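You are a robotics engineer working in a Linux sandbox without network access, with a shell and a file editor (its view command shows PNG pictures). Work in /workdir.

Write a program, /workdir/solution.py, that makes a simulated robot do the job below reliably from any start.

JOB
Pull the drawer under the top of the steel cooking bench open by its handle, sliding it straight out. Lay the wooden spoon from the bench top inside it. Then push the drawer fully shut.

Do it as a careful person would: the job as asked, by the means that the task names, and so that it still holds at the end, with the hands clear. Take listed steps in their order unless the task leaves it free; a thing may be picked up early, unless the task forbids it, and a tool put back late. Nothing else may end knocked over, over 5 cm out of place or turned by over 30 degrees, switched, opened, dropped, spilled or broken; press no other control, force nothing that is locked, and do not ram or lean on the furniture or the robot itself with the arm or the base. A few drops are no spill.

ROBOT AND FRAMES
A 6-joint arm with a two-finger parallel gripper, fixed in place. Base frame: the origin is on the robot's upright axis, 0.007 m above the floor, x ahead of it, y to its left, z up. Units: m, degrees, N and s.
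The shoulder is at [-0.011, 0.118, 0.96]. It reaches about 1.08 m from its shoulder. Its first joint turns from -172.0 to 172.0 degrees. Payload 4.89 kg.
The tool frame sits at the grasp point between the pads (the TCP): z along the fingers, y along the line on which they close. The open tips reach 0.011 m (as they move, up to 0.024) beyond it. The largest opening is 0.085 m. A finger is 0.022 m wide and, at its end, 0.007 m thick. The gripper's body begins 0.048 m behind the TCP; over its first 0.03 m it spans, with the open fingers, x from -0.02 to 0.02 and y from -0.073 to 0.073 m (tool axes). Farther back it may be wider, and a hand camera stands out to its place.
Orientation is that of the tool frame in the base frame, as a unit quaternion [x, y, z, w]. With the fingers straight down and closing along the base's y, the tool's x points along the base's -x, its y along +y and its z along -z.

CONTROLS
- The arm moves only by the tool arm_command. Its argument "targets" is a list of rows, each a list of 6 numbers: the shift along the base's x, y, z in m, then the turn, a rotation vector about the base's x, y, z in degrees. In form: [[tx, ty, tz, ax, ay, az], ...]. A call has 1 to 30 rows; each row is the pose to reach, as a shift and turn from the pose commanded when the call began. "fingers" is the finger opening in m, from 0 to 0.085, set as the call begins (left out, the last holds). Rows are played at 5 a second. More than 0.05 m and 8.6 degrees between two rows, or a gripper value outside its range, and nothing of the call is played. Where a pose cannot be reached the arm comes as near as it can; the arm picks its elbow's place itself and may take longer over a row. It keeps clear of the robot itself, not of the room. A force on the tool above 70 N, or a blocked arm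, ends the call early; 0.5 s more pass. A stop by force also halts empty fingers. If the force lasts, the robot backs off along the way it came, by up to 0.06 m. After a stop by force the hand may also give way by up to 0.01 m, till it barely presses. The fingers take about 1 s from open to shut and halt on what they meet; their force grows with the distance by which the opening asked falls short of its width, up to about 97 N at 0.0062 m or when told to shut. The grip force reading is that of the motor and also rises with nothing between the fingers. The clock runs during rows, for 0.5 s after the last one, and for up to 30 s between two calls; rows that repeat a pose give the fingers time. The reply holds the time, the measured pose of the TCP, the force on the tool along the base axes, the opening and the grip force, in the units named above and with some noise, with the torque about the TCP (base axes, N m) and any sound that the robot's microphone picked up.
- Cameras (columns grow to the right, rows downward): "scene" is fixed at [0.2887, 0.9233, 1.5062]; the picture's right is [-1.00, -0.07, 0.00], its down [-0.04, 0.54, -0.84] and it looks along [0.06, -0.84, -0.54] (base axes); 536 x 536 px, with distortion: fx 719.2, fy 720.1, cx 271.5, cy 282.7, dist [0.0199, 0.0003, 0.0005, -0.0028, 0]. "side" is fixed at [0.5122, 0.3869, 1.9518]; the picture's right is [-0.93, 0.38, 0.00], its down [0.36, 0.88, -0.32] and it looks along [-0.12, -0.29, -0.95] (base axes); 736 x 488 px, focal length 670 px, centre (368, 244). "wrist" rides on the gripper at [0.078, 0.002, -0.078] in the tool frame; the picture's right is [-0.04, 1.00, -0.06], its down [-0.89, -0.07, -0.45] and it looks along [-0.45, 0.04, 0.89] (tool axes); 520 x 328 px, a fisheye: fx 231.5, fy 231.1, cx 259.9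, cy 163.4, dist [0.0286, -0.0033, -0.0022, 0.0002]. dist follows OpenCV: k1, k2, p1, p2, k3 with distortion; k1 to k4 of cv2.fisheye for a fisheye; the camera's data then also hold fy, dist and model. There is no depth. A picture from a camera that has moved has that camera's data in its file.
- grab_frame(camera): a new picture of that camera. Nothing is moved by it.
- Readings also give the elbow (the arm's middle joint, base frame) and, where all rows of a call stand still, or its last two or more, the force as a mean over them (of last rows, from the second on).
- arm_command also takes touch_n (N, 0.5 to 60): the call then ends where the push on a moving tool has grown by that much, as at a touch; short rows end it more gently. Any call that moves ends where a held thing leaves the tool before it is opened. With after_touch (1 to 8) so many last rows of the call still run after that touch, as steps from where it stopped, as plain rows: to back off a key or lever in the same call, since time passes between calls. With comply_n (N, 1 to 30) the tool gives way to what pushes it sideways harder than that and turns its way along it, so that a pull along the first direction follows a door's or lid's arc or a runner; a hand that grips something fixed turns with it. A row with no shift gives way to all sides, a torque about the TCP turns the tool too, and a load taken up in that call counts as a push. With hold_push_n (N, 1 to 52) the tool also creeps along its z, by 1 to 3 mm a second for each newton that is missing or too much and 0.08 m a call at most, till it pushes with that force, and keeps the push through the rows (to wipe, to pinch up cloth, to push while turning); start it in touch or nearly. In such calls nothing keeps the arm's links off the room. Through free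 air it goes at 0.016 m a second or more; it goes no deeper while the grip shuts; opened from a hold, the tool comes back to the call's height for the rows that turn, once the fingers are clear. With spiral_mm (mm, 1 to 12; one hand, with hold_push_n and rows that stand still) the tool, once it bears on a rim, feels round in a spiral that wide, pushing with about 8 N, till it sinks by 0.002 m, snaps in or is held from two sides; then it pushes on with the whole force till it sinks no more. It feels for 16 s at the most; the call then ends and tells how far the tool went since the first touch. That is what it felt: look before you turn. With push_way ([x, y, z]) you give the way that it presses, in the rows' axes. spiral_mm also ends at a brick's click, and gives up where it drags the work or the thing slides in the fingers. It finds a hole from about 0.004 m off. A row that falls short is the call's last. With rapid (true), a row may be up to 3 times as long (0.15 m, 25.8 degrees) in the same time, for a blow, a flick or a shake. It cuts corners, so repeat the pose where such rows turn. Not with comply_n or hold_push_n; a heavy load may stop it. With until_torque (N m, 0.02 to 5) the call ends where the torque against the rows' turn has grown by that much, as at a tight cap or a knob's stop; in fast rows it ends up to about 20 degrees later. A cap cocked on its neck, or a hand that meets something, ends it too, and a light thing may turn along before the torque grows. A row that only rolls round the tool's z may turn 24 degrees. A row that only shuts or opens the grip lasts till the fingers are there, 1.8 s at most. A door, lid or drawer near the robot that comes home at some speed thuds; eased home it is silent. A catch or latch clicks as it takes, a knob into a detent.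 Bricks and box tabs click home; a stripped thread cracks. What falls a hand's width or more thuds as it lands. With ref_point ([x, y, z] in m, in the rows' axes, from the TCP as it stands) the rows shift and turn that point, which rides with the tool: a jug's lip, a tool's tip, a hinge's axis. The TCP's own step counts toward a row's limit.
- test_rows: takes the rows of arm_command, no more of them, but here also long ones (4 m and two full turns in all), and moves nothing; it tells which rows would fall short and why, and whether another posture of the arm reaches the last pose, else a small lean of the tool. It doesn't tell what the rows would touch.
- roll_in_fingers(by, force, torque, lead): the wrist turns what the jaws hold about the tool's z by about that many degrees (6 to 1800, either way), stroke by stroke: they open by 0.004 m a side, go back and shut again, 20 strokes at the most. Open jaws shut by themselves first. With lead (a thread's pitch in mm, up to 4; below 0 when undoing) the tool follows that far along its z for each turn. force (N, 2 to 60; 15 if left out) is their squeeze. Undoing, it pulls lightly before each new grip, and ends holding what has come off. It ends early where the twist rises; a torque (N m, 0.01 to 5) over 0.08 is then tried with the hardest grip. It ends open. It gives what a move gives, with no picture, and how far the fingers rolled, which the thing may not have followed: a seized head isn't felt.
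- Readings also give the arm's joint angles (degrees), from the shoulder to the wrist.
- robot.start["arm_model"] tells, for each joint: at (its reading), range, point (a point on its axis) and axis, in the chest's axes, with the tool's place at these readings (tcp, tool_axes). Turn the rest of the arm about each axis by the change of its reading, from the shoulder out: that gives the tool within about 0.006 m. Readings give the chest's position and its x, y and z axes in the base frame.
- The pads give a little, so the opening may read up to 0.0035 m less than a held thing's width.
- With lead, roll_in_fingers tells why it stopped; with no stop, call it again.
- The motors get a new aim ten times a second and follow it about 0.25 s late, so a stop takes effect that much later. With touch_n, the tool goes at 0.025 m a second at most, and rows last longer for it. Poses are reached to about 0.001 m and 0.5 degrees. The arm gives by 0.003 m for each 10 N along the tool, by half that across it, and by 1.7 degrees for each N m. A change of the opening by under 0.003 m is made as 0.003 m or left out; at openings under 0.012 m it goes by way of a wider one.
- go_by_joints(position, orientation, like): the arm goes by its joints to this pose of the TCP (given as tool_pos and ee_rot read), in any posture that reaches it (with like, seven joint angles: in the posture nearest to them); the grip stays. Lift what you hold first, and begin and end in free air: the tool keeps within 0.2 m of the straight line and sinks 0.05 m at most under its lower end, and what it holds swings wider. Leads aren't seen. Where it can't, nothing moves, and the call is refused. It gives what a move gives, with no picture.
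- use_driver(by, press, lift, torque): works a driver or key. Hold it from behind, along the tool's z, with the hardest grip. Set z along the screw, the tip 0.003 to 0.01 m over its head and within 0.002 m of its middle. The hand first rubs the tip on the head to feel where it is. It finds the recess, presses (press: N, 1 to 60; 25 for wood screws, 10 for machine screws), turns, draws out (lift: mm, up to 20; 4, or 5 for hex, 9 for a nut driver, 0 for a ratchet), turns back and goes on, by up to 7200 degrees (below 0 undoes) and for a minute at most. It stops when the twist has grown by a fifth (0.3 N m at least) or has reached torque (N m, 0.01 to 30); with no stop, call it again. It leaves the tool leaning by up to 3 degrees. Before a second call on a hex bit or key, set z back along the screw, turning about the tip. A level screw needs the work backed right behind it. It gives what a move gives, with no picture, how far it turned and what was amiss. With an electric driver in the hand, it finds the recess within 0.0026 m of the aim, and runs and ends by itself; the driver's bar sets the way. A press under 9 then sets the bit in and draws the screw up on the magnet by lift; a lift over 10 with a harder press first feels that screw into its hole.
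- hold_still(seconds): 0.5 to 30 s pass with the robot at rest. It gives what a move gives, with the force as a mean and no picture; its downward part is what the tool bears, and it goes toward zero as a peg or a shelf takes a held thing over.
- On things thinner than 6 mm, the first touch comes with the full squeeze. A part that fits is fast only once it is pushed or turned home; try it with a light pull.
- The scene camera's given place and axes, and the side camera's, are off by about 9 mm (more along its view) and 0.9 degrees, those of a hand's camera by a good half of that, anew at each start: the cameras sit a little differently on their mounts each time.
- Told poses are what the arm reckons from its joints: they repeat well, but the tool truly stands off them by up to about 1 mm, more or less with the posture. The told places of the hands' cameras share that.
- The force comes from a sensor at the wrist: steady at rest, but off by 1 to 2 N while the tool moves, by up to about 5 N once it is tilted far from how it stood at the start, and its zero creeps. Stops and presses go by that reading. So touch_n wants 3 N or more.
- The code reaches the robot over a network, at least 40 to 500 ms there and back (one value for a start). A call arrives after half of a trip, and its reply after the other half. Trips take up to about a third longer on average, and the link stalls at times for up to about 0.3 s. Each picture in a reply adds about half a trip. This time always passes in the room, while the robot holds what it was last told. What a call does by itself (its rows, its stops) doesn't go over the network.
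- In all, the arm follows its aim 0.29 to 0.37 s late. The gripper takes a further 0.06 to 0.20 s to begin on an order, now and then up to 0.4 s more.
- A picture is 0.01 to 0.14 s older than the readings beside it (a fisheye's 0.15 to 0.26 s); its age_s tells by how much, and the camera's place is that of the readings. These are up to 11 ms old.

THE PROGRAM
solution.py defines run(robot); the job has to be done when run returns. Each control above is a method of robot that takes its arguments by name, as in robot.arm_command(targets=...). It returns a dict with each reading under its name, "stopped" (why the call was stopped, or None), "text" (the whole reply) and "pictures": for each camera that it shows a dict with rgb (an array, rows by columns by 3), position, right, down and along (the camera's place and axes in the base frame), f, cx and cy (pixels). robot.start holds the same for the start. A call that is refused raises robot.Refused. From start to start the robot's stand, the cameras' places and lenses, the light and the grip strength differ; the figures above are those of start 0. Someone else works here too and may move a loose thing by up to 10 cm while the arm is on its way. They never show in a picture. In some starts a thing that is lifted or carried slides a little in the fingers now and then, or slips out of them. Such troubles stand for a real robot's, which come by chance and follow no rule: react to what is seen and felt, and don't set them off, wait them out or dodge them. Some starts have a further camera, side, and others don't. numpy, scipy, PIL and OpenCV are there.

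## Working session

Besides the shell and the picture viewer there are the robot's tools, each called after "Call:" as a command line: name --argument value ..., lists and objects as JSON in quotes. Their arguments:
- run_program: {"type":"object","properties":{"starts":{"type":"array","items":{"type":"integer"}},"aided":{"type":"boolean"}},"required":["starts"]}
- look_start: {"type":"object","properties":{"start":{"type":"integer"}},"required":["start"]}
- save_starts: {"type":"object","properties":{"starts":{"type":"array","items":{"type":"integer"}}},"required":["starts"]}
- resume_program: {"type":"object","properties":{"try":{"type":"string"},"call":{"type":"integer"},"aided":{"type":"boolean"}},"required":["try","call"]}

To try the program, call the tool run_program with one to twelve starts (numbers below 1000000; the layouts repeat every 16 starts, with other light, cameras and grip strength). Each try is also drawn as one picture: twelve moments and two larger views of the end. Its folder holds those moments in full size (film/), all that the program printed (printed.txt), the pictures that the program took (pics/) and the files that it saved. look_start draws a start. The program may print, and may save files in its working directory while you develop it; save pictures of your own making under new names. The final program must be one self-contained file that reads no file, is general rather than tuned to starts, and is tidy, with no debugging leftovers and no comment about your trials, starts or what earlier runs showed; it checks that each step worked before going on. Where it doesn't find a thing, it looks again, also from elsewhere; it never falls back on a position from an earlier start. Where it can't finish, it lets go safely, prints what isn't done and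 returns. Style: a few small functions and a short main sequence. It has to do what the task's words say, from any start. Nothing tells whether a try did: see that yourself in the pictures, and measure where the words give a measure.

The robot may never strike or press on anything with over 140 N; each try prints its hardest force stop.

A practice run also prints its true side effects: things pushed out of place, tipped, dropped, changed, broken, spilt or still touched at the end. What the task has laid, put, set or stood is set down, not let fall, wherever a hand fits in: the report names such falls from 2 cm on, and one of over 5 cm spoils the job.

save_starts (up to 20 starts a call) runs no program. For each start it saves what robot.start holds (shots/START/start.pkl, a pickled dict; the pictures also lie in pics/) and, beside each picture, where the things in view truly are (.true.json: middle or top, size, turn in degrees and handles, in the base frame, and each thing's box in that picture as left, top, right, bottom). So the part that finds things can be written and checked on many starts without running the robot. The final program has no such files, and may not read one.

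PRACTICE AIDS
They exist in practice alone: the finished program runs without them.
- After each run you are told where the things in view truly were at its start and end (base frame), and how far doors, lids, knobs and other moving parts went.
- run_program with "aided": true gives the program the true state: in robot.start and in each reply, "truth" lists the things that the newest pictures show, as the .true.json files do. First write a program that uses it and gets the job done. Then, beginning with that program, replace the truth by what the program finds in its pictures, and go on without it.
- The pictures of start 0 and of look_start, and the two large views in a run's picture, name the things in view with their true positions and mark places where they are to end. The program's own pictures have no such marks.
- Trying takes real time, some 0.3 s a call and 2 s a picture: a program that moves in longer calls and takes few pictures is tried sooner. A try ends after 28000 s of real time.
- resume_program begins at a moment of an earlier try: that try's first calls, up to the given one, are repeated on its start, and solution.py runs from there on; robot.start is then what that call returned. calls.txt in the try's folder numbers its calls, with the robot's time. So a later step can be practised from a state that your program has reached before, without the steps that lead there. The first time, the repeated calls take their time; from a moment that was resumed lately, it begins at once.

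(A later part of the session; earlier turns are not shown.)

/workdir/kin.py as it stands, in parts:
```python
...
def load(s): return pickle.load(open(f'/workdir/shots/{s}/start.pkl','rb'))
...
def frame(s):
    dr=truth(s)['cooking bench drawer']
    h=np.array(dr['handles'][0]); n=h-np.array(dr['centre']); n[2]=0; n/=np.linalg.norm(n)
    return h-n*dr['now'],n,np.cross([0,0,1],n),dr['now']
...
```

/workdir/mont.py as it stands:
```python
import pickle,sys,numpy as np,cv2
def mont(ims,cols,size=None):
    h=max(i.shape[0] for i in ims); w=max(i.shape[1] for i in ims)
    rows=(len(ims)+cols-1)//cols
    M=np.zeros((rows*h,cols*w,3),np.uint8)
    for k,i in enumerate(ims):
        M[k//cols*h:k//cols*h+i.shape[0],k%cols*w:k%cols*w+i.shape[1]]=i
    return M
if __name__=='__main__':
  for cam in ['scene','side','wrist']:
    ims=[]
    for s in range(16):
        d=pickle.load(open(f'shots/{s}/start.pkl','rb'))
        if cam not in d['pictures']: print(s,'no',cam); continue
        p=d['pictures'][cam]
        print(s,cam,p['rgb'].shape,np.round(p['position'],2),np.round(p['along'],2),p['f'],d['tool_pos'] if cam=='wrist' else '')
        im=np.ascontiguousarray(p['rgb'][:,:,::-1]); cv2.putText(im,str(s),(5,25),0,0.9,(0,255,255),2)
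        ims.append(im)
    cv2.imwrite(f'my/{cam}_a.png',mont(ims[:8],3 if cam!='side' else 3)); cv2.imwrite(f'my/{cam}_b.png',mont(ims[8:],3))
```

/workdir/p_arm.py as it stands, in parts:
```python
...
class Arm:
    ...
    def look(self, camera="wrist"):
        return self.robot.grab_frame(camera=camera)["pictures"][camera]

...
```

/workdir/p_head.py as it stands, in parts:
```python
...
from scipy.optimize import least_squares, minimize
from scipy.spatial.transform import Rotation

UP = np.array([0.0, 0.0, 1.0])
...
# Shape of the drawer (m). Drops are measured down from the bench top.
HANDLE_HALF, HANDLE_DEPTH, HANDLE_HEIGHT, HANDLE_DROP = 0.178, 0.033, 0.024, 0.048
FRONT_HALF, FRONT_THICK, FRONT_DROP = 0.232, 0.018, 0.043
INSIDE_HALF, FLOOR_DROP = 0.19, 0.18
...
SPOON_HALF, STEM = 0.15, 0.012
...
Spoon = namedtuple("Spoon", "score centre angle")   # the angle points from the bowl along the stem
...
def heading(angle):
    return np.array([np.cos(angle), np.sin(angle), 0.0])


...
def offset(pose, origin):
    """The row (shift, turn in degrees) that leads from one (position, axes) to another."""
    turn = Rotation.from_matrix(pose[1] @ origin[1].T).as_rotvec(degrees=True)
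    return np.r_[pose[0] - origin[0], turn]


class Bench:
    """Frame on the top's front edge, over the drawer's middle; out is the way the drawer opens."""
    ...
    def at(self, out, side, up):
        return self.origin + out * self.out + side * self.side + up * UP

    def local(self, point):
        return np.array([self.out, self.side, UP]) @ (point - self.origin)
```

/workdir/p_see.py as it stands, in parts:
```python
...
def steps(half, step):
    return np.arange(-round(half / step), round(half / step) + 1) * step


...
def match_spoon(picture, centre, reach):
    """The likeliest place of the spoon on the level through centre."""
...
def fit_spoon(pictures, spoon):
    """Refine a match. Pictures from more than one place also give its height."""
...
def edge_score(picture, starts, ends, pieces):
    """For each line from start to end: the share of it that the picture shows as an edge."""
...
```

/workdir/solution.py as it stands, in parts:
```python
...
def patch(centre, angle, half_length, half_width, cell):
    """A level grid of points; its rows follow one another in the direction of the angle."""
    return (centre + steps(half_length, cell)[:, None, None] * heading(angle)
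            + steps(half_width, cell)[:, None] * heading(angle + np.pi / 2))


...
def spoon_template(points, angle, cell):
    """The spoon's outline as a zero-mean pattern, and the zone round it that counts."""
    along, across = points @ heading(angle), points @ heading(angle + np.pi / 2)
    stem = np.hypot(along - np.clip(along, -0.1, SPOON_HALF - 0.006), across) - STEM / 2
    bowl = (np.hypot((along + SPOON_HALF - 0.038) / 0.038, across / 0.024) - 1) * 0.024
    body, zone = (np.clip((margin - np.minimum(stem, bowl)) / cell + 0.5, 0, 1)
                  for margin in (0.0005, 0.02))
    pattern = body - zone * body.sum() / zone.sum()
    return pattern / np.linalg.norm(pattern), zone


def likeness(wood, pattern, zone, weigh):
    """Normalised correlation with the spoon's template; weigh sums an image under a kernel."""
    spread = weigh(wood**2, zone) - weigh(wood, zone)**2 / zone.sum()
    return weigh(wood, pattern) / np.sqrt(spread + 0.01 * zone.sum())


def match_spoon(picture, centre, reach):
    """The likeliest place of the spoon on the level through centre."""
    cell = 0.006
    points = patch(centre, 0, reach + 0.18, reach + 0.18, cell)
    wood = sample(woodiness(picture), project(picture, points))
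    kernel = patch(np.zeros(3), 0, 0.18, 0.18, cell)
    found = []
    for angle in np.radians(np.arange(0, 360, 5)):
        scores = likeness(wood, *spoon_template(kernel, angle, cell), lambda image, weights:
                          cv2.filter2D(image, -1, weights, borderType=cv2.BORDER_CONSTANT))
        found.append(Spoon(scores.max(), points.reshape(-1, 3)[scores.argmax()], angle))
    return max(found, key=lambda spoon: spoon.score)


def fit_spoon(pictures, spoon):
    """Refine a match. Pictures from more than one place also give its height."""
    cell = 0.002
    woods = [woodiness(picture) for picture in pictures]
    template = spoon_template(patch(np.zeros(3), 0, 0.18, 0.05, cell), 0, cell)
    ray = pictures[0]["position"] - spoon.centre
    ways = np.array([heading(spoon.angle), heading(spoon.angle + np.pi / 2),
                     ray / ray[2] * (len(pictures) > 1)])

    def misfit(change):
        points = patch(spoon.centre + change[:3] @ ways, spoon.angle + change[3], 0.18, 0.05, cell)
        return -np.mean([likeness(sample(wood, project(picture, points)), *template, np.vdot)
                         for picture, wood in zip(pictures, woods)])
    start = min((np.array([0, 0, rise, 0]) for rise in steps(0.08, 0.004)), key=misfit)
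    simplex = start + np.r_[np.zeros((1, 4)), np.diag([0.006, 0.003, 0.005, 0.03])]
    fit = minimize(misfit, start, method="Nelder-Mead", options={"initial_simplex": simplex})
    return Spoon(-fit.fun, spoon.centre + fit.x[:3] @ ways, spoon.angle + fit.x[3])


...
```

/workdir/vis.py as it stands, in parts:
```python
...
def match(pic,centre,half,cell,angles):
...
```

```bash
cd /workdir && cat > p_find.py <<'E'
# ---------------------------------------------------------------- finding the bench

def find_edge(pictures, point, angles, reaches):
    """The top's front edge: the long line, level with the point, on which all pictures agree."""
    outs = np.array([heading(angle) for angle in angles])[:, None]
    feet, half = point + reaches[:, None] * outs, 0.45 * np.cross(UP, outs)
    scores = np.prod([edge_score(picture, feet - half, feet + half, 18) for picture in pictures], 0)
    scores[np.sum(feet * outs, -1) > 0] = 0     # the robot stands in front of the bench
    best = np.unravel_index(scores.argmax(), scores.shape)
    return scores[best] ** (1 / len(pictures)), Bench(feet[best], angles[best[0]])


def drawer_outline():
    """Lines of the handle and the drawer's front, as (out, side, up) from the lip's middle."""
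    top, back = -HANDLE_DROP, -HANDLE_DEPTH
    lines = []
    for half, wide in ((HANDLE_HALF, FRONT_HALF), (-HANDLE_HALF, -FRONT_HALF)):
        lines += [[(0, 0, top), (0, half, top)],
                  [(0, 0, top - HANDLE_HEIGHT), (0, half, top - HANDLE_HEIGHT)],
                  [(0, half, top), (back, half, top)],
                  [(back, 0, -FRONT_DROP), (back, wide, -FRONT_DROP)],
                  [(back, wide, -FRONT_DROP), (back, wide, -FLOOR_DROP)]]
    return np.array(lines)


def find_handle(pictures, bench, lips, sides):
    """Slide the drawer's outline over these places; gives the best (score, lip, side)."""
    places = bench.at(lips[:, None, None], sides[:, None], 0)
    scores = np.mean([edge_score(picture, places + start, places + end, 3)
                      for start, end in drawer_outline() @ [bench.out, bench.side, UP]
                      for picture in pictures], 0)
    best = np.unravel_index(scores.argmax(), scores.shape)
    find_handle.scores=scores
    return scores[best], lips[best[0]], sides[best[1]]


E
cat p_head.py p_see.py p_arm.py p_find.py > lib.py; cat > t4.py <<'E'
from lib import *; import pickle,glob,time,sys
from multiprocessing import Pool
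cv2.setNumThreads(1)
np.set_printoptions(suppress=True,precision=3,linewidth=200)
def one(f):
    V=pickle.load(open(f,'rb')); tb=Bench(*V['b']); t=time.time()
    sp=match_spoon(V['vb'],np.r_[V['sp']['centre'][:2],0.9],0.2); s0=sp.score
    sp=fit_spoon([V['vb'],V['va']],sp)
    o=f"{f.split('/')[1][9:]} sp {s0:.2f} {sp.score:.2f} {tb.local(sp.centre)}"
    sc,b=find_edge([V['va'],V['vb']],sp.centre-0.01*UP,np.radians(np.arange(0,360,1.)),np.arange(0,0.35,0.003))
    da=lambda: np.degrees((b.angle-tb.angle+np.pi)%(2*np.pi)-np.pi)
    o+=f" | edge {sc:.2f} {tb.local(b.origin)[0]:6.3f} {da():4.1f}"
    sc,b=find_edge([V[k] for k in ('va','vb','vc','vd')],b.origin,b.angle+steps(0.04,0.003),steps(0.05,0.001))
    o+=f" | {sc:.2f} {tb.local(b.origin)[0]:6.3f} {da():4.1f}"
    lips,sides=np.arange(0.01,0.2,0.002),steps(0.25,0.004)
    sc,lip,side=find_handle([V[k] for k in ('vc','vd','ve')],b,lips,sides); S=find_handle.scores
    o+=f" | handle {sc:.2f} ({S[abs(lips-lip)>0.012].max():.2f},{S[:,abs(sides-side)>0.02].max():.2f}) {tb.local(b.at(lip,side,0))[:2]-[tb.lip,0]} lip {tb.lip:.3f} {time.time()-t:.1f}s"
    return o
if __name__=='__main__':
    with Pool(4) as P:
        for o in P.imap(one,sorted(glob.glob(sys.argv[1]))): print(o)
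E
nproc; OMP_NUM_THREADS=1 python t4.py 'runs/013*/views.pkl'
```

```text
2multiprocessing.pool.RemoteTraceback: 
"""
Traceback (most recent call last):
  File "/workdir/t4.py", line 10, in one
    sc,b=find_edge([V['va'],V['vb']],sp.centre-0.01*UP,np.radians(np.arange(0,360,1.)),np.arange(0,0.35,0.003))
         ~~~~~~~~~^^^^^^^^^^^^^^^^^^^^^^^^^^^^^^^^^^^^^^^^^^^^^^^^^^^^^^^^^^^^^^^^^^^^^^^^^^^^^^^^^^^^^^^^^^^^^
  File "/workdir/lib.py", line 299, in find_edge
    scores = np.prod([edge_score(picture, feet - half, feet + half, 18) for picture in pictures], 0)
                      ~~~~~~~~~~^^^^^^^^^^^^^^^^^^^^^^^^^^^^^^^^^^^^^^^
  File "/workdir/lib.py", line 174, in edge_score
    right, down = (sample(slope, pixels) for slope in np.gradient(log_colours(picture), axis=(1, 0)))
    ^^^^^^^^^^^
  File "/workdir/lib.py", line 174, in <genexpr>
    right, down = (sample(slope, pixels) for slope in np.gradient(log_colours(picture), axis=(1, 0)))
                   ~~~~~~^^^^^^^^^^^^^^^
  File "/workdir/lib.py", line 92, in sample
    values = cv2.remap(image.astype(np.float32), table, None, cv2.INTER_LINEAR)
cv2.error: OpenCV(4.12.0) /io/opencv/modules/imgproc/src/imgwarp.cpp:1713: error: (-215:Assertion failed) dst.cols < SHRT_MAX && dst.rows < SHRT_MAX && src.cols < SHRT_MAX && src.rows < SHRT_MAX in function 'remap'

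"""

The above exception was the direct cause of the following exception:

Traceback (most recent call last):
  File "/workdir/t4.py", line 21, in <module>
    for o in P.imap(one,sorted(glob.glob(sys.argv[1]))): print(o)
             ~~~~~~^^^^^^^^^^^^^^^^^^^^^^^^^^^^^^^^^^^^
cv2.error: OpenCV(4.12.0) /io/opencv/modules/imgproc/src/imgwarp.cpp:1713: error: (-215:Assertion failed) dst.cols < SHRT_MAX && dst.rows < SHRT_MAX && src.cols < SHRT_MAX && src.rows < SHRT_MAX in function 'remap'
```

```bash
cd /workdir && cat > p_see.py <<'E'
# ---------------------------------------------------------------- seeing

class View:
    """A picture that can be asked what it shows at points of the base frame."""

    def __init__(self, picture):
        self.picture, self.eye = picture, np.array(picture["position"])
        colours = np.log(cv2.GaussianBlur(picture["rgb"].astype(np.float32), (0, 0), 0.7) + 12)
        red, green, blue = colours.transpose(2, 0, 1)
        lit = green > np.log(70)
        yellow, warm = (hue - np.median(hue[lit]) for hue in (green - blue, red - blue))
        self.light = green
        self.wood = np.clip((np.minimum(yellow, 0.6 * warm) - 0.05) / 0.2, 0, 1)
        self.cloth = np.clip((warm - 2 * yellow - 0.15) / 0.2, 0, 1) * lit
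        self.slopes = np.gradient(colours, axis=(1, 0))

    def project(self, points):
        """Pixels (column, row) at which these points appear."""
        camera = self.picture
        x, y, z = ((points - self.eye) @ camera[axis] for axis in ("right", "down", "along"))
        k = list(camera.get("dist", [0, 0]))
        if camera.get("model") == "fisheye":
            radius = np.hypot(x, y) + 1e-12
            angle = np.arctan2(radius, z)
            scale = angle * np.polyval(k[::-1] + [1], angle**2) / radius
        else:
            z = np.maximum(z, 1e-3)
            scale = np.polyval([k[1], k[0], 1], np.minimum((x * x + y * y) / z**2, 1)) / z
        return np.stack([camera["cx"] + camera["f"] * x * scale,
                         camera["cy"] + camera.get("fy", camera["f"]) * y * scale], -1)

    def sample(self, layer, points):
        """A layer's values where these points appear; zero outside the picture."""
        pixels = np.clip(self.project(points), -9, 9999).reshape(-1, points.shape[-2], 2)
        values = cv2.remap(layer, pixels.astype(np.float32), None, cv2.INTER_LINEAR)
        return values.reshape(points.shape[:-1] + layer.shape[2:])

    def edge_score(self, starts, span, pieces):
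        """For lines from each start along span: how well they follow an edge, from 0 to 1."""
        points = starts[..., None, :] + np.linspace(0, 1, 5 * pieces)[:, None] * span
        way = np.gradient(self.project(points), axis=-2)
        way /= np.linalg.norm(way, axis=-1, keepdims=True) + 1e-9
        right, down = (self.sample(slope, points) for slope in self.slopes)
        shape = starts.shape[:-1] + (pieces, 5, 3)
        across = (down * way[..., :1] - right * way[..., 1:]).reshape(shape)
        along = (right * way[..., :1] + down * way[..., 1:]).reshape(shape)
        contrast = np.linalg.norm(across.mean(-2), axis=-1)
        clutter = np.linalg.norm(along, axis=-1).mean(-1)
        return np.mean(contrast / (contrast + 3 * clutter + 0.04), axis=-1)


def steps(half, step):
    return np.arange(-round(half / step), round(half / step) + 1) * step


def patch(centre, angle, half_length, half_width, cell):
    """A level grid of points; its rows follow one another in the direction of the angle."""
    return (centre + steps(half_length, cell)[:, None, None] * heading(angle)
            + steps(half_width, cell)[:, None] * heading(angle + np.pi / 2))


def spoon_template(points, angle, cell):
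    """The spoon's outline as a zero-mean pattern, and the zone round it that counts."""
    along, across = points @ heading(angle), points @ heading(angle + np.pi / 2)
    stem = np.hypot(along - np.clip(along, -0.1, SPOON_HALF - STEM / 2), across) - STEM / 2
    bowl = (np.hypot((along + SPOON_HALF - 0.038) / 0.038, across / 0.024) - 1) * 0.024
    body, zone = (np.clip((margin - np.minimum(stem, bowl)) / cell + 0.5, 0, 1)
                  for margin in (0.0005, 0.02))
    pattern = body - zone * body.sum() / zone.sum()
    return pattern / np.linalg.norm(pattern), zone


def likeness(wood, pattern, zone, weigh):
    """Normalised correlation with the spoon's template; weigh sums an image under a kernel."""
    spread = weigh(wood**2, zone) - weigh(wood, zone)**2 / zone.sum()
    return weigh(wood, pattern) / np.sqrt(spread + 0.01 * zone.sum())


def match_spoon(view, centre, reach):
    """The likeliest place of the spoon on the level through centre."""
    cell = 0.006
    points = patch(centre, 0, reach + 0.18, reach + 0.18, cell)
    wood, kernel = view.sample(view.wood, points), patch(np.zeros(3), 0, 0.18, 0.18, cell)
    found = []
    for angle in np.radians(np.arange(0, 360, 5)):
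        scores = likeness(wood, *spoon_template(kernel, angle, cell), lambda image, weights:
                          cv2.filter2D(image, -1, weights, borderType=cv2.BORDER_CONSTANT))
        found.append(Spoon(scores.max(), points.reshape(-1, 3)[scores.argmax()], angle))
    return max(found, key=lambda spoon: spoon.score)


def fit_spoon(views, spoon):
    """Refine a match. Views from more than one place also give its height."""
    cell = 0.002
    template = spoon_template(patch(np.zeros(3), 0, 0.18, 0.05, cell), 0, cell)
    ray = views[0].eye - spoon.centre
    ways = np.array([heading(spoon.angle), heading(spoon.angle + np.pi / 2),
                     ray / ray[2] * (len(views) > 1)])

    def misfit(change):
        points = patch(spoon.centre + change[:3] @ ways, spoon.angle + change[3], 0.18, 0.05, cell)
        return -np.mean([likeness(view.sample(view.wood, points), *template, np.vdot)
                         for view in views])
    start = min((np.array([0, 0, rise, 0]) for rise in steps(0.08, 0.004)), key=misfit)
    simplex = start + np.r_[np.zeros((1, 4)), np.diag([0.006, 0.003, 0.005, 0.03])]
    fit = minimize(misfit, start, method="Nelder-Mead", options={"initial_simplex": simplex})
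    return Spoon(-fit.fun, spoon.centre + fit.x[:3] @ ways, spoon.angle + fit.x[3])


E
cat > p_find.py <<'E'
# ---------------------------------------------------------------- finding the bench

def find_edge(views, point, angles, reaches):
    """The top's front edge: the long line, level with the point, on which all views agree."""
    best, bench = 0.0, None
    for angle in angles:
        out, side = heading(angle), heading(angle + np.pi / 2)
        if point @ out < 0:     # the robot stands in front of the bench
            feet = point + reaches[:, None] * out
            scores = gmean([view.edge_score(feet - 0.45 * side, 0.9 * side, 18) + 0.01
                            for view in views])
            if scores.max() > best:
                best, bench = scores.max(), Bench(feet[scores.argmax()], angle)
    return best, bench


def drawer_outline():
    """Lines of the handle and the drawer's front, as (out, side, up) from over the lip's middle."""
    top, back = -HANDLE_DROP, -HANDLE_DEPTH
    lines = []
    for half, wide in ((HANDLE_HALF, FRONT_HALF), (-HANDLE_HALF, -FRONT_HALF)):
        lines += [[(0, 0, top), (0, half, top)],
                  [(0, 0, top - HANDLE_HEIGHT), (0, half, top - HANDLE_HEIGHT)],
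                  [(0, half, top), (back, half, top)],
                  [(back, 0, -FRONT_DROP), (back, wide, -FRONT_DROP)],
                  [(back, wide, -FRONT_DROP), (back, wide, -FLOOR_DROP)]]
    return np.array(lines)


def find_handle(views, bench, lips, sides):
    """Slide the drawer's outline over these places; gives the best (score, lip, side)."""
    places = bench.at(lips[:, None, None], sides[:, None], 0)
    scores = np.mean([view.edge_score(places + start, end - start, 3) for view in views
                      for start, end in drawer_outline() @ [bench.out, bench.side, UP]], 0)
    best = np.unravel_index(scores.argmax(), scores.shape)
    find_handle.scores=scores
    return scores[best], lips[best[0]], sides[best[1]]


E
sed -i 's/^from scipy.spatial.transform import Rotation/&\nfrom scipy.stats import gmean/; /^from scipy import ndimage/d' p_head.py
sed -i 's/return self.robot.grab_frame(camera=camera)\["pictures"\]\[camera\]/return View(self.robot.grab_frame(camera=camera)["pictures"][camera])/' p_arm.py
sed -i "s/tb=Bench(\*V\['b'\]);/V={k:View(v) if isinstance(v,dict) and 'rgb' in v else v for k,v in V.items()}; &/; s/Pool(4)/Pool(2)/" t4.py
cat p_head.py p_see.py p_arm.py p_find.py > lib.py;  OMP_NUM_THREADS=1 python t4.py 'runs/013*/views.pkl'
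```

```text
112 sp 0.81 0.83 [-0.147  0.083  0.008] | edge 0.47  0.003  0.1 | 0.54  0.003  0.3 | handle 0.41 (0.34,0.34) [0.004 0.   ] lip 0.113 2.7s
113 sp 0.87 0.90 [-0.146  0.077  0.02 ] | edge 0.35 -0.146 92.5 | 0.32 -0.146 93.5 | handle 0.30 (0.27,0.28) [-0.215  0.106] lip 0.027 2.8s
114 sp 0.79 0.84 [-0.148  0.081  0.006] | edge 0.49  0.002  0.6 | 0.56  0.001  0.6 | handle 0.36 (0.36,0.34) [-0.054 -0.005] lip 0.120 2.9s
115 sp 0.81 0.88 [-0.148  0.082  0.007] | edge 0.37 -0.147 85.7 | 0.30 -0.147 85.5 | handle 0.29 (0.27,0.28) [-0.205  0.108] lip 0.027 2.9s
116 sp 0.92 0.90 [-0.146  0.078  0.008] | edge 0.34 -0.146 92.6 | 0.31 -0.146 92.7 | handle 0.26 (0.22,0.25) [-0.21   0.091] lip 0.027 2.8s
117 sp 0.83 0.88 [-0.142  0.078  0.006] | edge 0.57  0.008  0.4 | 0.56  0.006  0.2 | handle 0.46 (0.42,0.42) [ 0.006 -0.005] lip 0.085 2.9s
118 sp 0.86 0.86 [-0.155  0.086  0.003] | edge 0.43 -0.002  0.3 | 0.52 -0.000 -0.2 | handle 0.36 (0.34,0.35) [-0.055 -0.006] lip 0.100 2.7s
119 sp 0.93 0.91 [-0.16   0.085 -0.004] | edge 0.49  0.026 -0.3 | 0.39 -0.006  0.1 | handle 0.23 (0.23,0.22) [-0.004  0.   ] lip 0.066 2.8s
120 sp 0.80 0.91 [-0.144  0.078  0.014] | edge 0.39  0.003  0.3 | 0.40  0.002  0.3 | handle 0.34 (0.25,0.28) [ 0.004 -0.005] lip 0.027 2.7s
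121 sp 0.84 0.91 [-0.157  0.087  0.005] | edge 0.54 -0.004  0.5 | 0.53  0.003 -0.5 | handle 0.43 (0.34,0.34) [0.003 0.011] lip 0.063 2.8s
123 sp 0.90 0.91 [-0.149  0.084 -0.004] | edge 0.41  0.001  0.5 | 0.60  0.002  0.1 | handle 0.38 (0.34,0.33) [0.005 0.002] lip 0.123 2.5s
```

```bash
cd /workdir && cat > sv.py <<'E'
import pickle,cv2,numpy as np,sys,glob
from mont import mont
ims=[]; keys=sys.argv[1].split(',')
for s in sys.argv[2:]:
    V=pickle.load(open(sorted(glob.glob(f'runs/*_start{s}/views.pkl'))[-1],'rb'))
    for k in keys:
        im=np.ascontiguousarray(V[k]['rgb'][:,:,::-1]); cv2.putText(im,f'{s}{k}',(5,25),0,0.7,(0,255,255),2); ims.append(im)
cv2.imwrite('my/z.png',mont(ims,len(keys) if len(keys)>2 else 4))
E
python sv.py vb,vc,vd,ve 113 114 115 118 119
```

```text
(no output)
```

View /workdir/my/z.png

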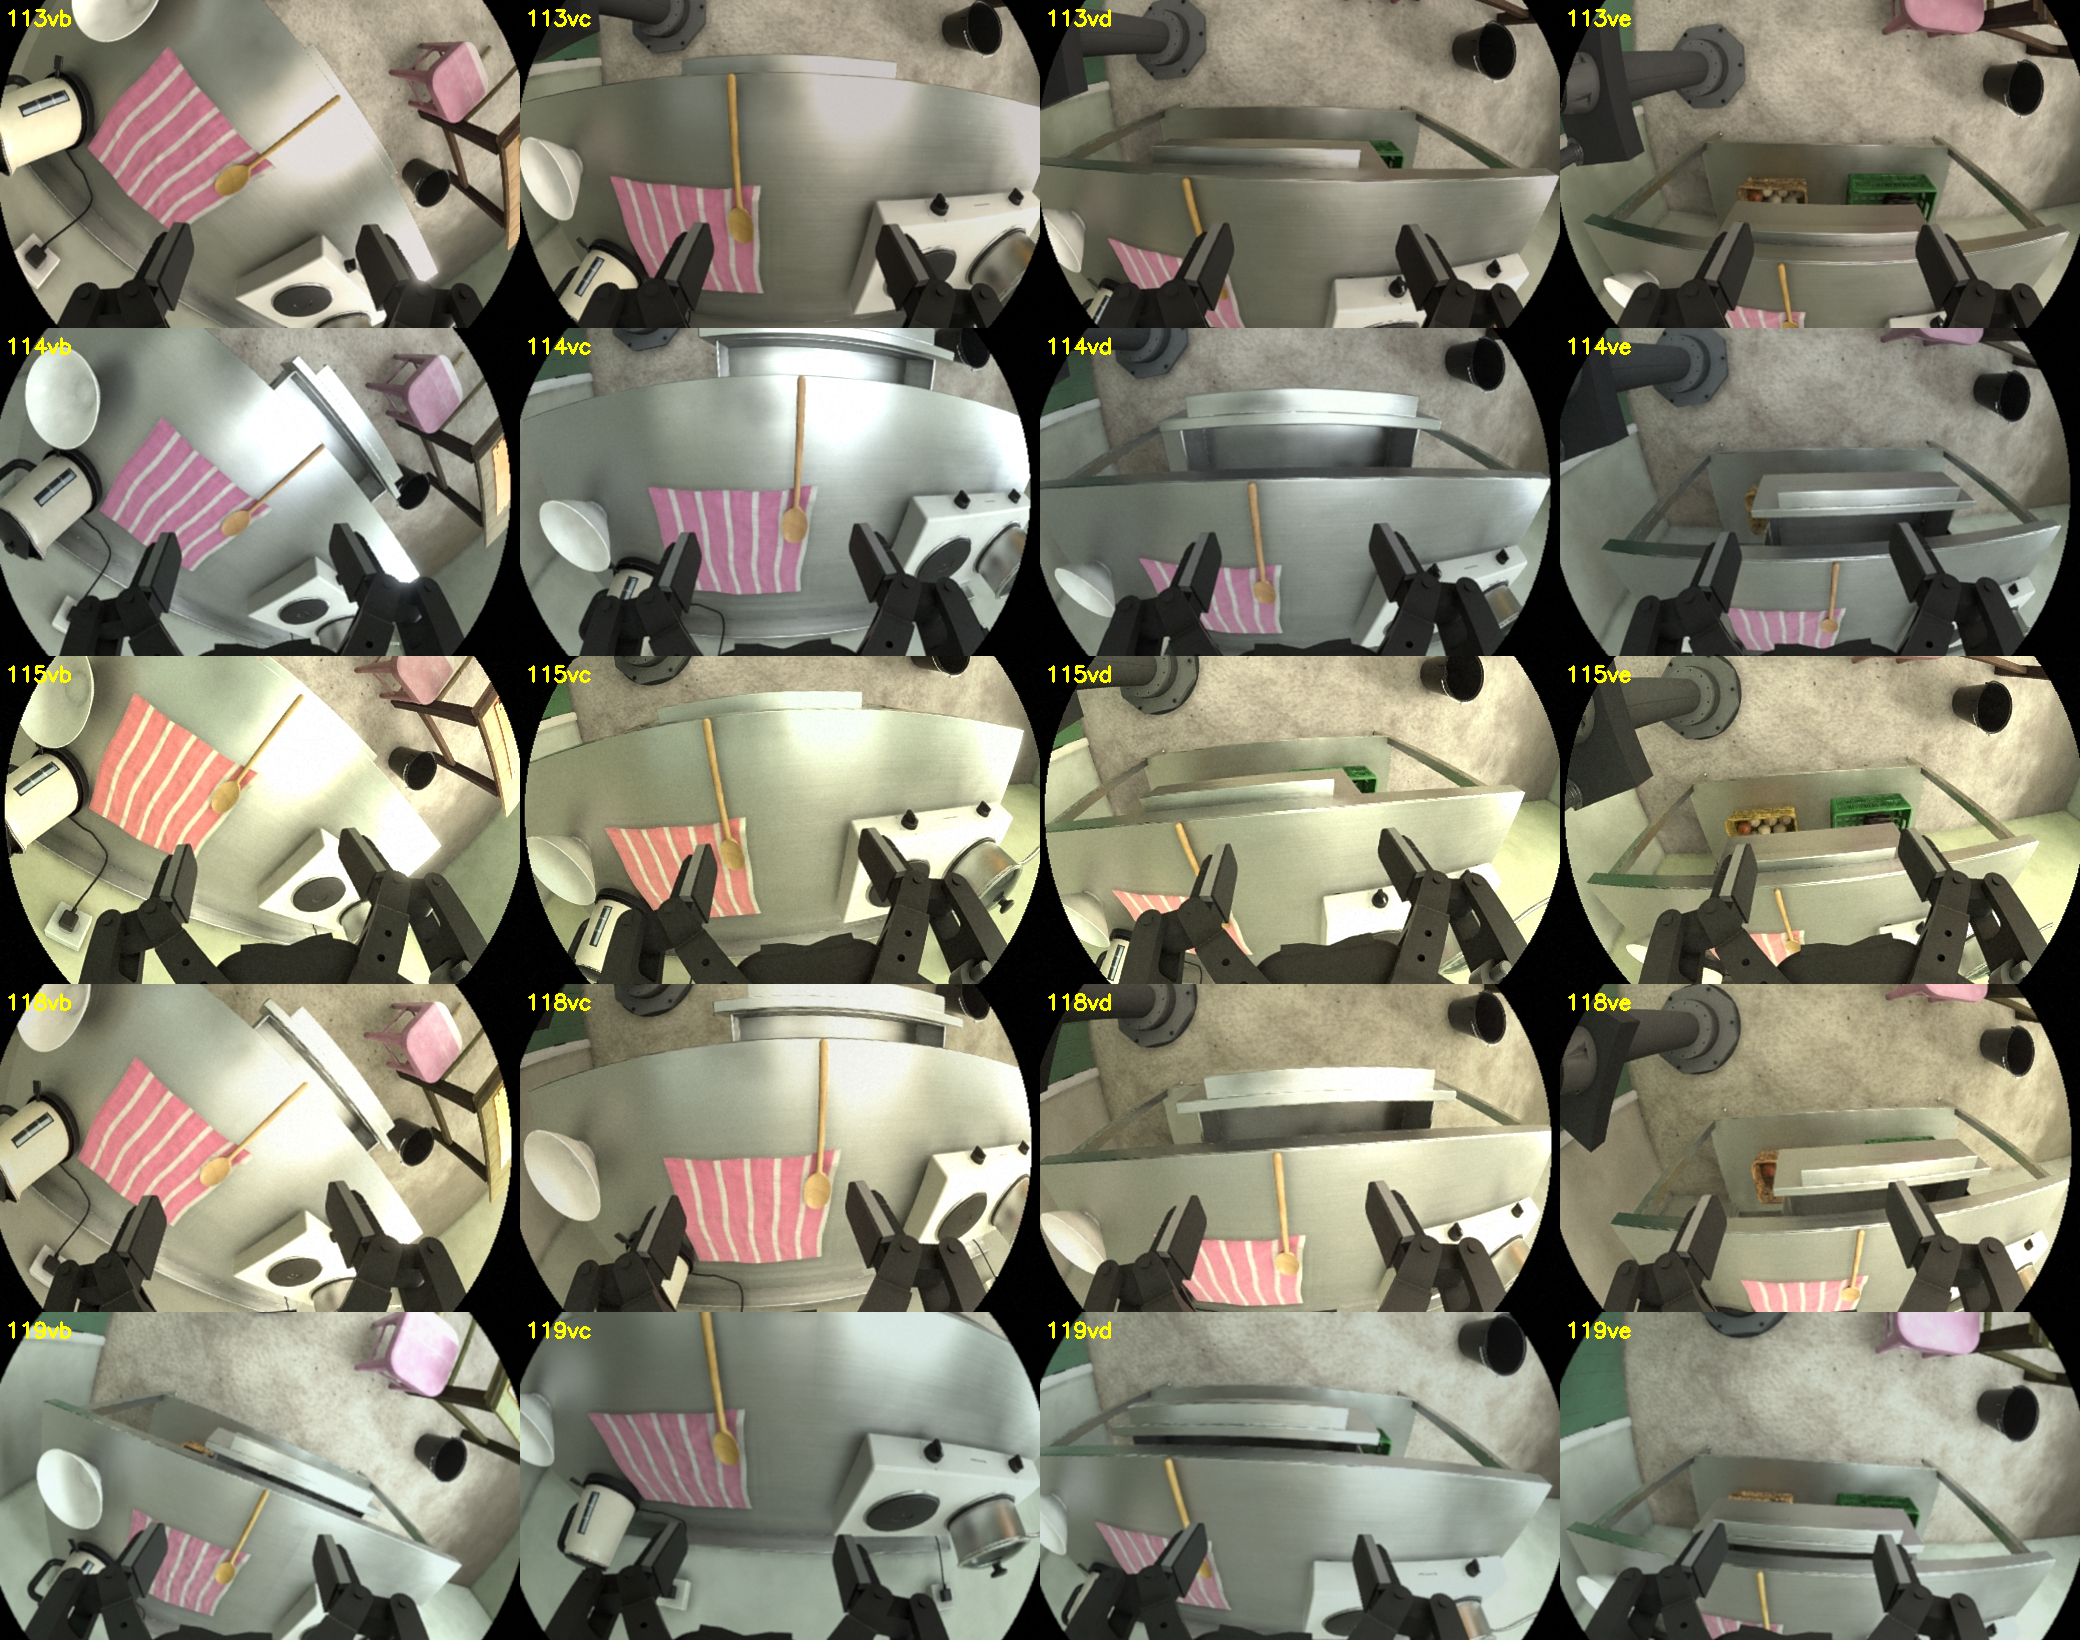

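```bash
cd /workdir && cat > t5.py <<'E'
from lib import *; import pickle,glob,sys
from mont import mont
ims=[]
for s in sys.argv[1:]:
    V=pickle.load(open(sorted(glob.glob(f'runs/*_start{s}/views.pkl'))[-1],'rb')); b=Bench(*V['b'])
    for k in ('vd','ve'):
        v=View(V[k]); Z=3.5
        im=cv2.resize(np.ascontiguousarray(V[k]['rgb'][:,:,::-1]),None,fx=Z,fy=Z,interpolation=cv2.INTER_CUBIC)
        for l in drawer_outline()@[b.out,b.side,UP]:
            for p in v.project(b.at(b.lip,0,0)+np.linspace(l[0],l[1],6)): cv2.circle(im,tuple(int(x) for x in (p+0.5)*Z-0.5),2,(0,0,255),-1)
        c=(v.project(b.at(b.lip,0,-0.05))*Z).astype(int); x=max(c[0]-520,0); y=max(c[1]-150,0)
        ims.append(im[y:y+330,x:x+1040])
cv2.imwrite('my/z.png',mont(ims,2))
E
python t5.py 112 114 116 123
```

```text
(no output)
```

View /workdir/my/z.png

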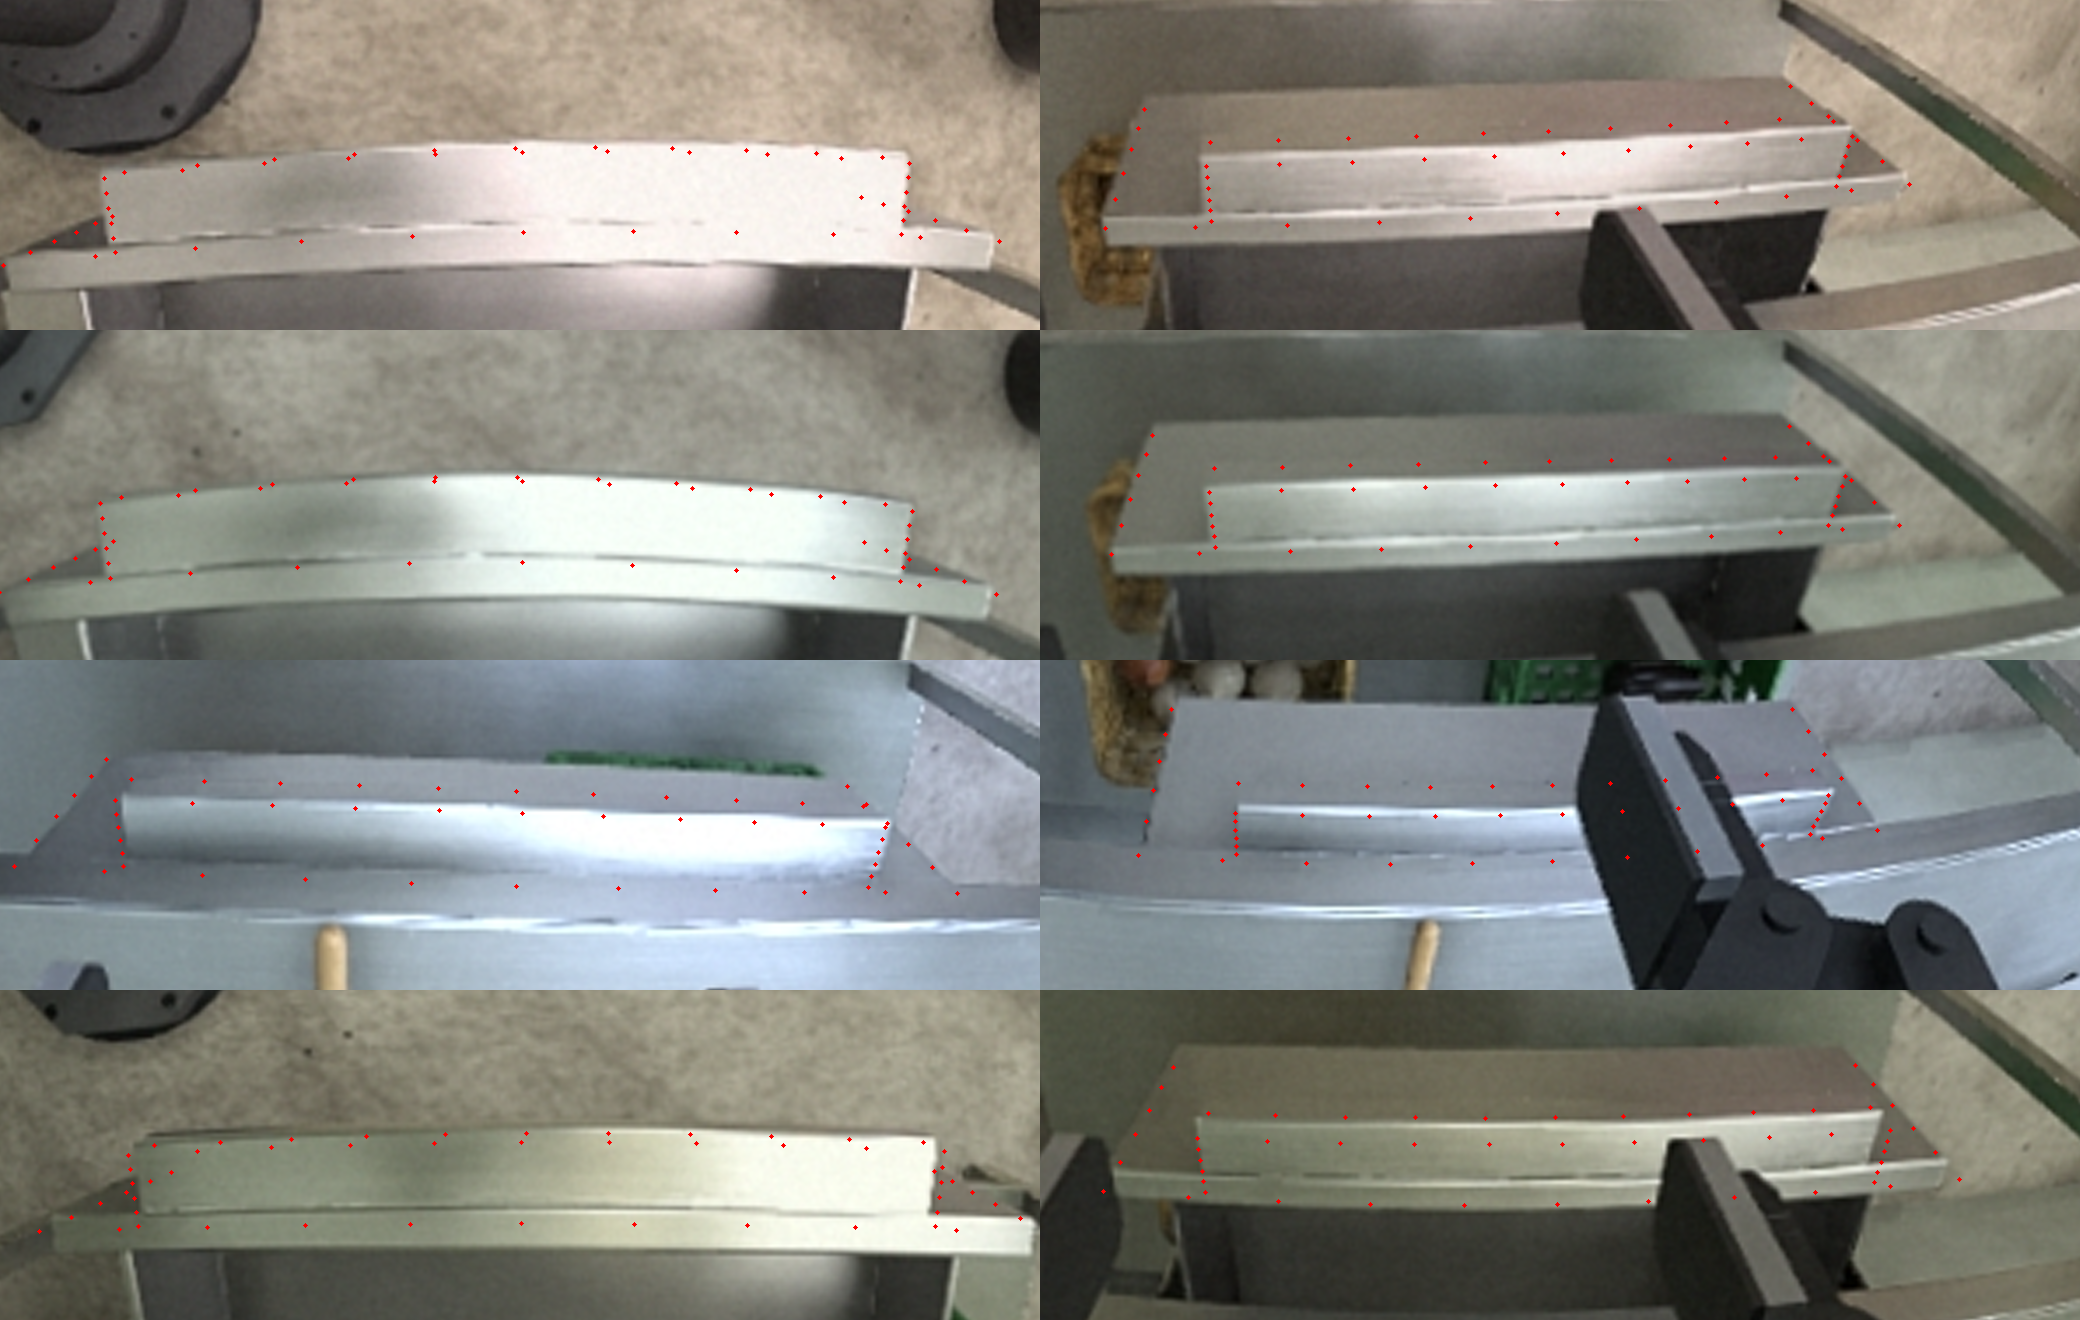

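```bash
cd /workdir && cat > t6.py <<'E'
from lib import *; import pickle,glob,sys
np.set_printoptions(suppress=True,precision=4,linewidth=200)
D=[]
for f in sorted(glob.glob('runs/013*/views.pkl')):
    V=pickle.load(open(f,'rb')); D.append((Bench(*V['b']),[View(V[k]) for k in ('vc','vd','ve')]))
def outline(g):
    hh,hd,fh,fd,ft,fb=g; top=-HANDLE_DROP; L=[]
    for h,w in ((hh,fh),(-hh,-fh)):
        L+=[[(0,0,top),(0,h,top)],[(0,h,top),(-hd,h,top)],[(-hd,h,-fd),(-hd,w,-fd)],[(-hd,w,-fd),(-hd,w,-fb)],[(-hd,0,-fb),(-hd,w,-fb)],[(-hd-ft,0,-fd),(-hd-ft,w,-fd)]]
    return np.array(L)
def sc(d,p,g,full=False):
    tb,vs=d; b=Bench(tb.at(tb.lip+p[0],p[1],p[2]),tb.angle+p[3])
    S=np.array([[v.edge_score(b.origin+s,e-s,3) for v in vs] for s,e in outline(g)@[b.out,b.side,UP]])
    return S if full else S.mean()
g=np.array([0.178,0.033,0.232,0.043,0.018,0.19]); P=np.zeros((len(D),4))
for it in range(2):
    for i,d in enumerate(D):
        if it==0: P[i]=max((np.array([a,0,z,0]) for a in steps(0.012,0.003) for z in steps(0.012,0.006)),key=lambda p:sc(d,p,g))
        P[i]=minimize(lambda p:-sc(d,p,g),P[i],method='Nelder-Mead',options={'initial_simplex':P[i]+np.r_[np.zeros((1,4)),np.diag([.003,.005,.005,.01])],'maxfev':80}).x
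    for k in range(6):
        g=max((g+np.eye(6)[k]*x for x in steps(0.006,0.001)*(4 if k==5 else 1)),key=lambda g:sum(sc(d,p,g) for d,p in zip(D,P)))
    print(g)
print(P)
print(np.mean([sc(d,p,g,1) for d,p in zip(D,P)],0).T)
E
time python t6.py
```

```text
[0.18  0.033 0.231 0.044 0.018 0.19 ]
[0.181 0.033 0.231 0.044 0.018 0.19 ]
[[ 0.0042  0.0012 -0.0045  0.002 ]
 [-0.0017 -0.0063  0.0056 -0.0063]
 [ 0.0028  0.0014 -0.0047  0.0065]
 [ 0.0028 -0.0054 -0.0075 -0.003 ]
 [ 0.0012 -0.0032 -0.001   0.0009]
 [ 0.0048 -0.0077 -0.0051  0.0026]
 [ 0.0021  0.0041 -0.0025 -0.0055]
 [-0.0057  0.0012 -0.0163 -0.0018]
 [ 0.0061 -0.0027  0.0084 -0.0014]
 [ 0.0015  0.0084 -0.0035 -0.0006]
 [ 0.0035  0.0013 -0.0144  0.0005]]
[[0.3816 0.2807 0.4594 0.3412 0.4088 0.4392 0.4447 0.4887 0.5712 0.3237 0.4021 0.4172]
 [0.573  0.4055 0.465  0.2615 0.3828 0.6418 0.6975 0.5517 0.4951 0.3813 0.3423 0.7132]
 [0.6023 0.3517 0.347  0.3464 0.6591 0.518  0.632  0.4924 0.4538 0.5188 0.6647 0.4368]]
real	0m18.631s
user	0m18.593s
sys	0m0.200s
```

```bash
cd /workdir && python - <<'E'
s=open('p_see.py').read()
a=s.index('    def sample(self'); b=s.index('def steps(')
s=s[:a]+'''    def sample(self, layer, points):
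        return pick(layer, self.project(points))

    def edge_score(self, starts, span, pieces):
        """For lines from each start along span: how well they follow an edge, from 0 to 1."""
        pixels = self.project(starts[..., None, :] + np.linspace(0, 1, 5 * pieces)[:, None] * span)
        slopes = pick(self.slopes, pixels).reshape(starts.shape[:-1] + (pieces, 5, 2, 3))
        way = (pixels[..., 4::5, :] - pixels[..., ::5, :])[..., None, None, :].astype(np.float32)
        way /= np.linalg.norm(way, axis=-1, keepdims=True) + 1e-9
        across = slopes[..., 1, :] * way[..., 0] - slopes[..., 0, :] * way[..., 1]
        along = slopes[..., 0, :] * way[..., 0] + slopes[..., 1, :] * way[..., 1]
        contrast = np.linalg.norm(across.mean(-2), axis=-1)
        clutter = np.linalg.norm(along, axis=-1).mean(-1)
        return np.mean(contrast**2 / (contrast**2 + (2 * clutter)**2 + 0.02**2), axis=-1)


def pick(layer, pixels):
    """A layer's values at these pixels; zero outside the picture."""
    table = np.clip(pixels, -9, 9999).reshape(-1, pixels.shape[-2], 2).astype(np.float32)
    values = cv2.remap(layer, table, None, cv2.INTER_LINEAR)
    return values.reshape(pixels.shape[:-1] + layer.shape[2:])


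'''+s[b:]
s=s.replace('''        self.slopes = np.gradient(colours, axis=(1, 0))
''','''        grey = cv2.dilate(warm, np.ones((5, 5))) < 0.45
        self.slopes = np.dstack(np.gradient(colours, axis=(1, 0))) * grey[..., None]
''')
open('p_see.py','w').write(s)
s=open('p_find.py').read()
a=s.index('def drawer_outline')
s=s[:a]+'''def drawer_outline():
    """Edges of the handle and the drawer's front, as (out, side, up) from over the lip's middle."""
    face, inner = -HANDLE_DEPTH, -HANDLE_DEPTH - FRONT_THICK
    half = np.array([
        [(0, 0, -HANDLE_DROP), (0, HANDLE_HALF, -HANDLE_DROP)],
        [(0, HANDLE_HALF, -HANDLE_DROP), (face, HANDLE_HALF, -HANDLE_DROP)],
        [(face, HANDLE_HALF, -FRONT_DROP), (face, FRONT_HALF, -FRONT_DROP)],
        [(inner, 0, -FRONT_DROP), (inner, FRONT_HALF, -FRONT_DROP)],
        [(face, FRONT_HALF, -FRONT_DROP), (face, FRONT_HALF, -BOTTOM_DROP)],
        [(face, 0, -BOTTOM_DROP), (face, FRONT_HALF, -BOTTOM_DROP)]])
    return np.r_[half, half * [1, -1, 1]]


def find_handle(views, bench, lips, sides):
    """Slide the drawer's outline over these places; gives the best (score, lip, side)."""
    places = bench.at(lips[:, None, None, None], sides[:, None, None], steps(0.016, 0.008)[:, None])
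    scores = gmean([np.mean([view.edge_score(places + start, end - start, 2) for view in views], 0)
                    + 0.1 for start, end in drawer_outline() @ [bench.out, bench.side, UP]]) - 0.1
    best = np.unravel_index(scores.argmax(), scores.shape)
    find_handle.scores=scores
    return scores[best], lips[best[0]], sides[best[1]]


'''
open('p_find.py','w').write(s)
s=open('p_head.py').read()
s=s.replace('= 0.178,','= 0.18,').replace('FRONT_HALF, FRONT_THICK, FRONT_DROP = 0.232, 0.018, 0.043','FRONT_HALF, FRONT_THICK, FRONT_DROP, BOTTOM_DROP = 0.23, 0.018, 0.044, 0.19')
open('p_head.py','w').write(s)
E
sed -i 's/np.arange(0.01,0.2,0.002),steps(0.25,0.004)/np.arange(0.0,0.2,0.003),steps(0.22,0.006)/' t4.py
cat p_head.py p_see.py p_arm.py p_find.py > lib.py;  OMP_NUM_THREADS=1 python t4.py 'runs/013*/views.pkl'
```

```text
112 sp 0.81 0.83 [-0.147  0.083  0.008] | edge 0.64  0.003  0.1 | 0.74  0.003  0.1 | handle 0.70 (0.39,0.46) [ 0.004 -0.   ] lip 0.113 2.5s
113 sp 0.87 0.90 [-0.146  0.077  0.02 ] | edge 0.50  0.001 -0.5 | 0.66 -0.000 -0.2 | handle 0.51 (0.32,0.43) [-0.    -0.003] lip 0.027 2.6s
114 sp 0.79 0.84 [-0.148  0.081  0.006] | edge 0.62  0.002  0.6 | 0.76 -0.000  0.4 | handle 0.63 (0.37,0.40) [ 0.004 -0.001] lip 0.120 2.6s
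115 sp 0.81 0.88 [-0.148  0.082  0.007] | edge 0.52 -0.147 85.7 | 0.37 -0.147 85.5 | handle 0.32 (0.29,0.30) [-0.388  0.129] lip 0.027 2.7s
116 sp 0.92 0.90 [-0.146  0.078  0.008] | edge 0.44 -0.146 87.6 | 0.36 -0.146 87.4 | handle 0.23 (0.23,0.22) [-0.388  0.099] lip 0.027 2.6s
117 sp 0.83 0.88 [-0.142  0.078  0.006] | edge 0.76  0.008  0.4 | 0.81  0.006  0.2 | handle 0.67 (0.39,0.49) [ 0.006 -0.005] lip 0.085 2.6s
118 sp 0.86 0.86 [-0.155  0.086  0.003] | edge 0.61 -0.002  0.3 | 0.73 -0.000 -0.2 | handle 0.61 (0.45,0.43) [0.004 0.008] lip 0.100 2.5s
119 sp 0.93 0.91 [-0.16   0.085 -0.004] | edge 0.69 -0.004 -0.3 | 0.57 -0.006  0.2 | handle 0.38 (0.26,0.31) [-0.006  0.   ] lip 0.066 2.7s
120 sp 0.80 0.91 [-0.144  0.078  0.014] | edge 0.59  0.003  0.3 | 0.58  0.002  0.1 | handle 0.40 (0.33,0.37) [ 0.006 -0.005] lip 0.027 2.6s
121 sp 0.84 0.91 [-0.157  0.087  0.005] | edge 0.74 -0.004  0.5 | 0.76 -0.002  0.2 | handle 0.71 (0.42,0.47) [0.001 0.01 ] lip 0.063 2.6s
123 sp 0.90 0.91 [-0.149  0.084 -0.004] | edge 0.56  0.001  0.5 | 0.77  0.002  0.1 | handle 0.68 (0.38,0.49) [0.005 0.002] lip 0.123 2.6s
```

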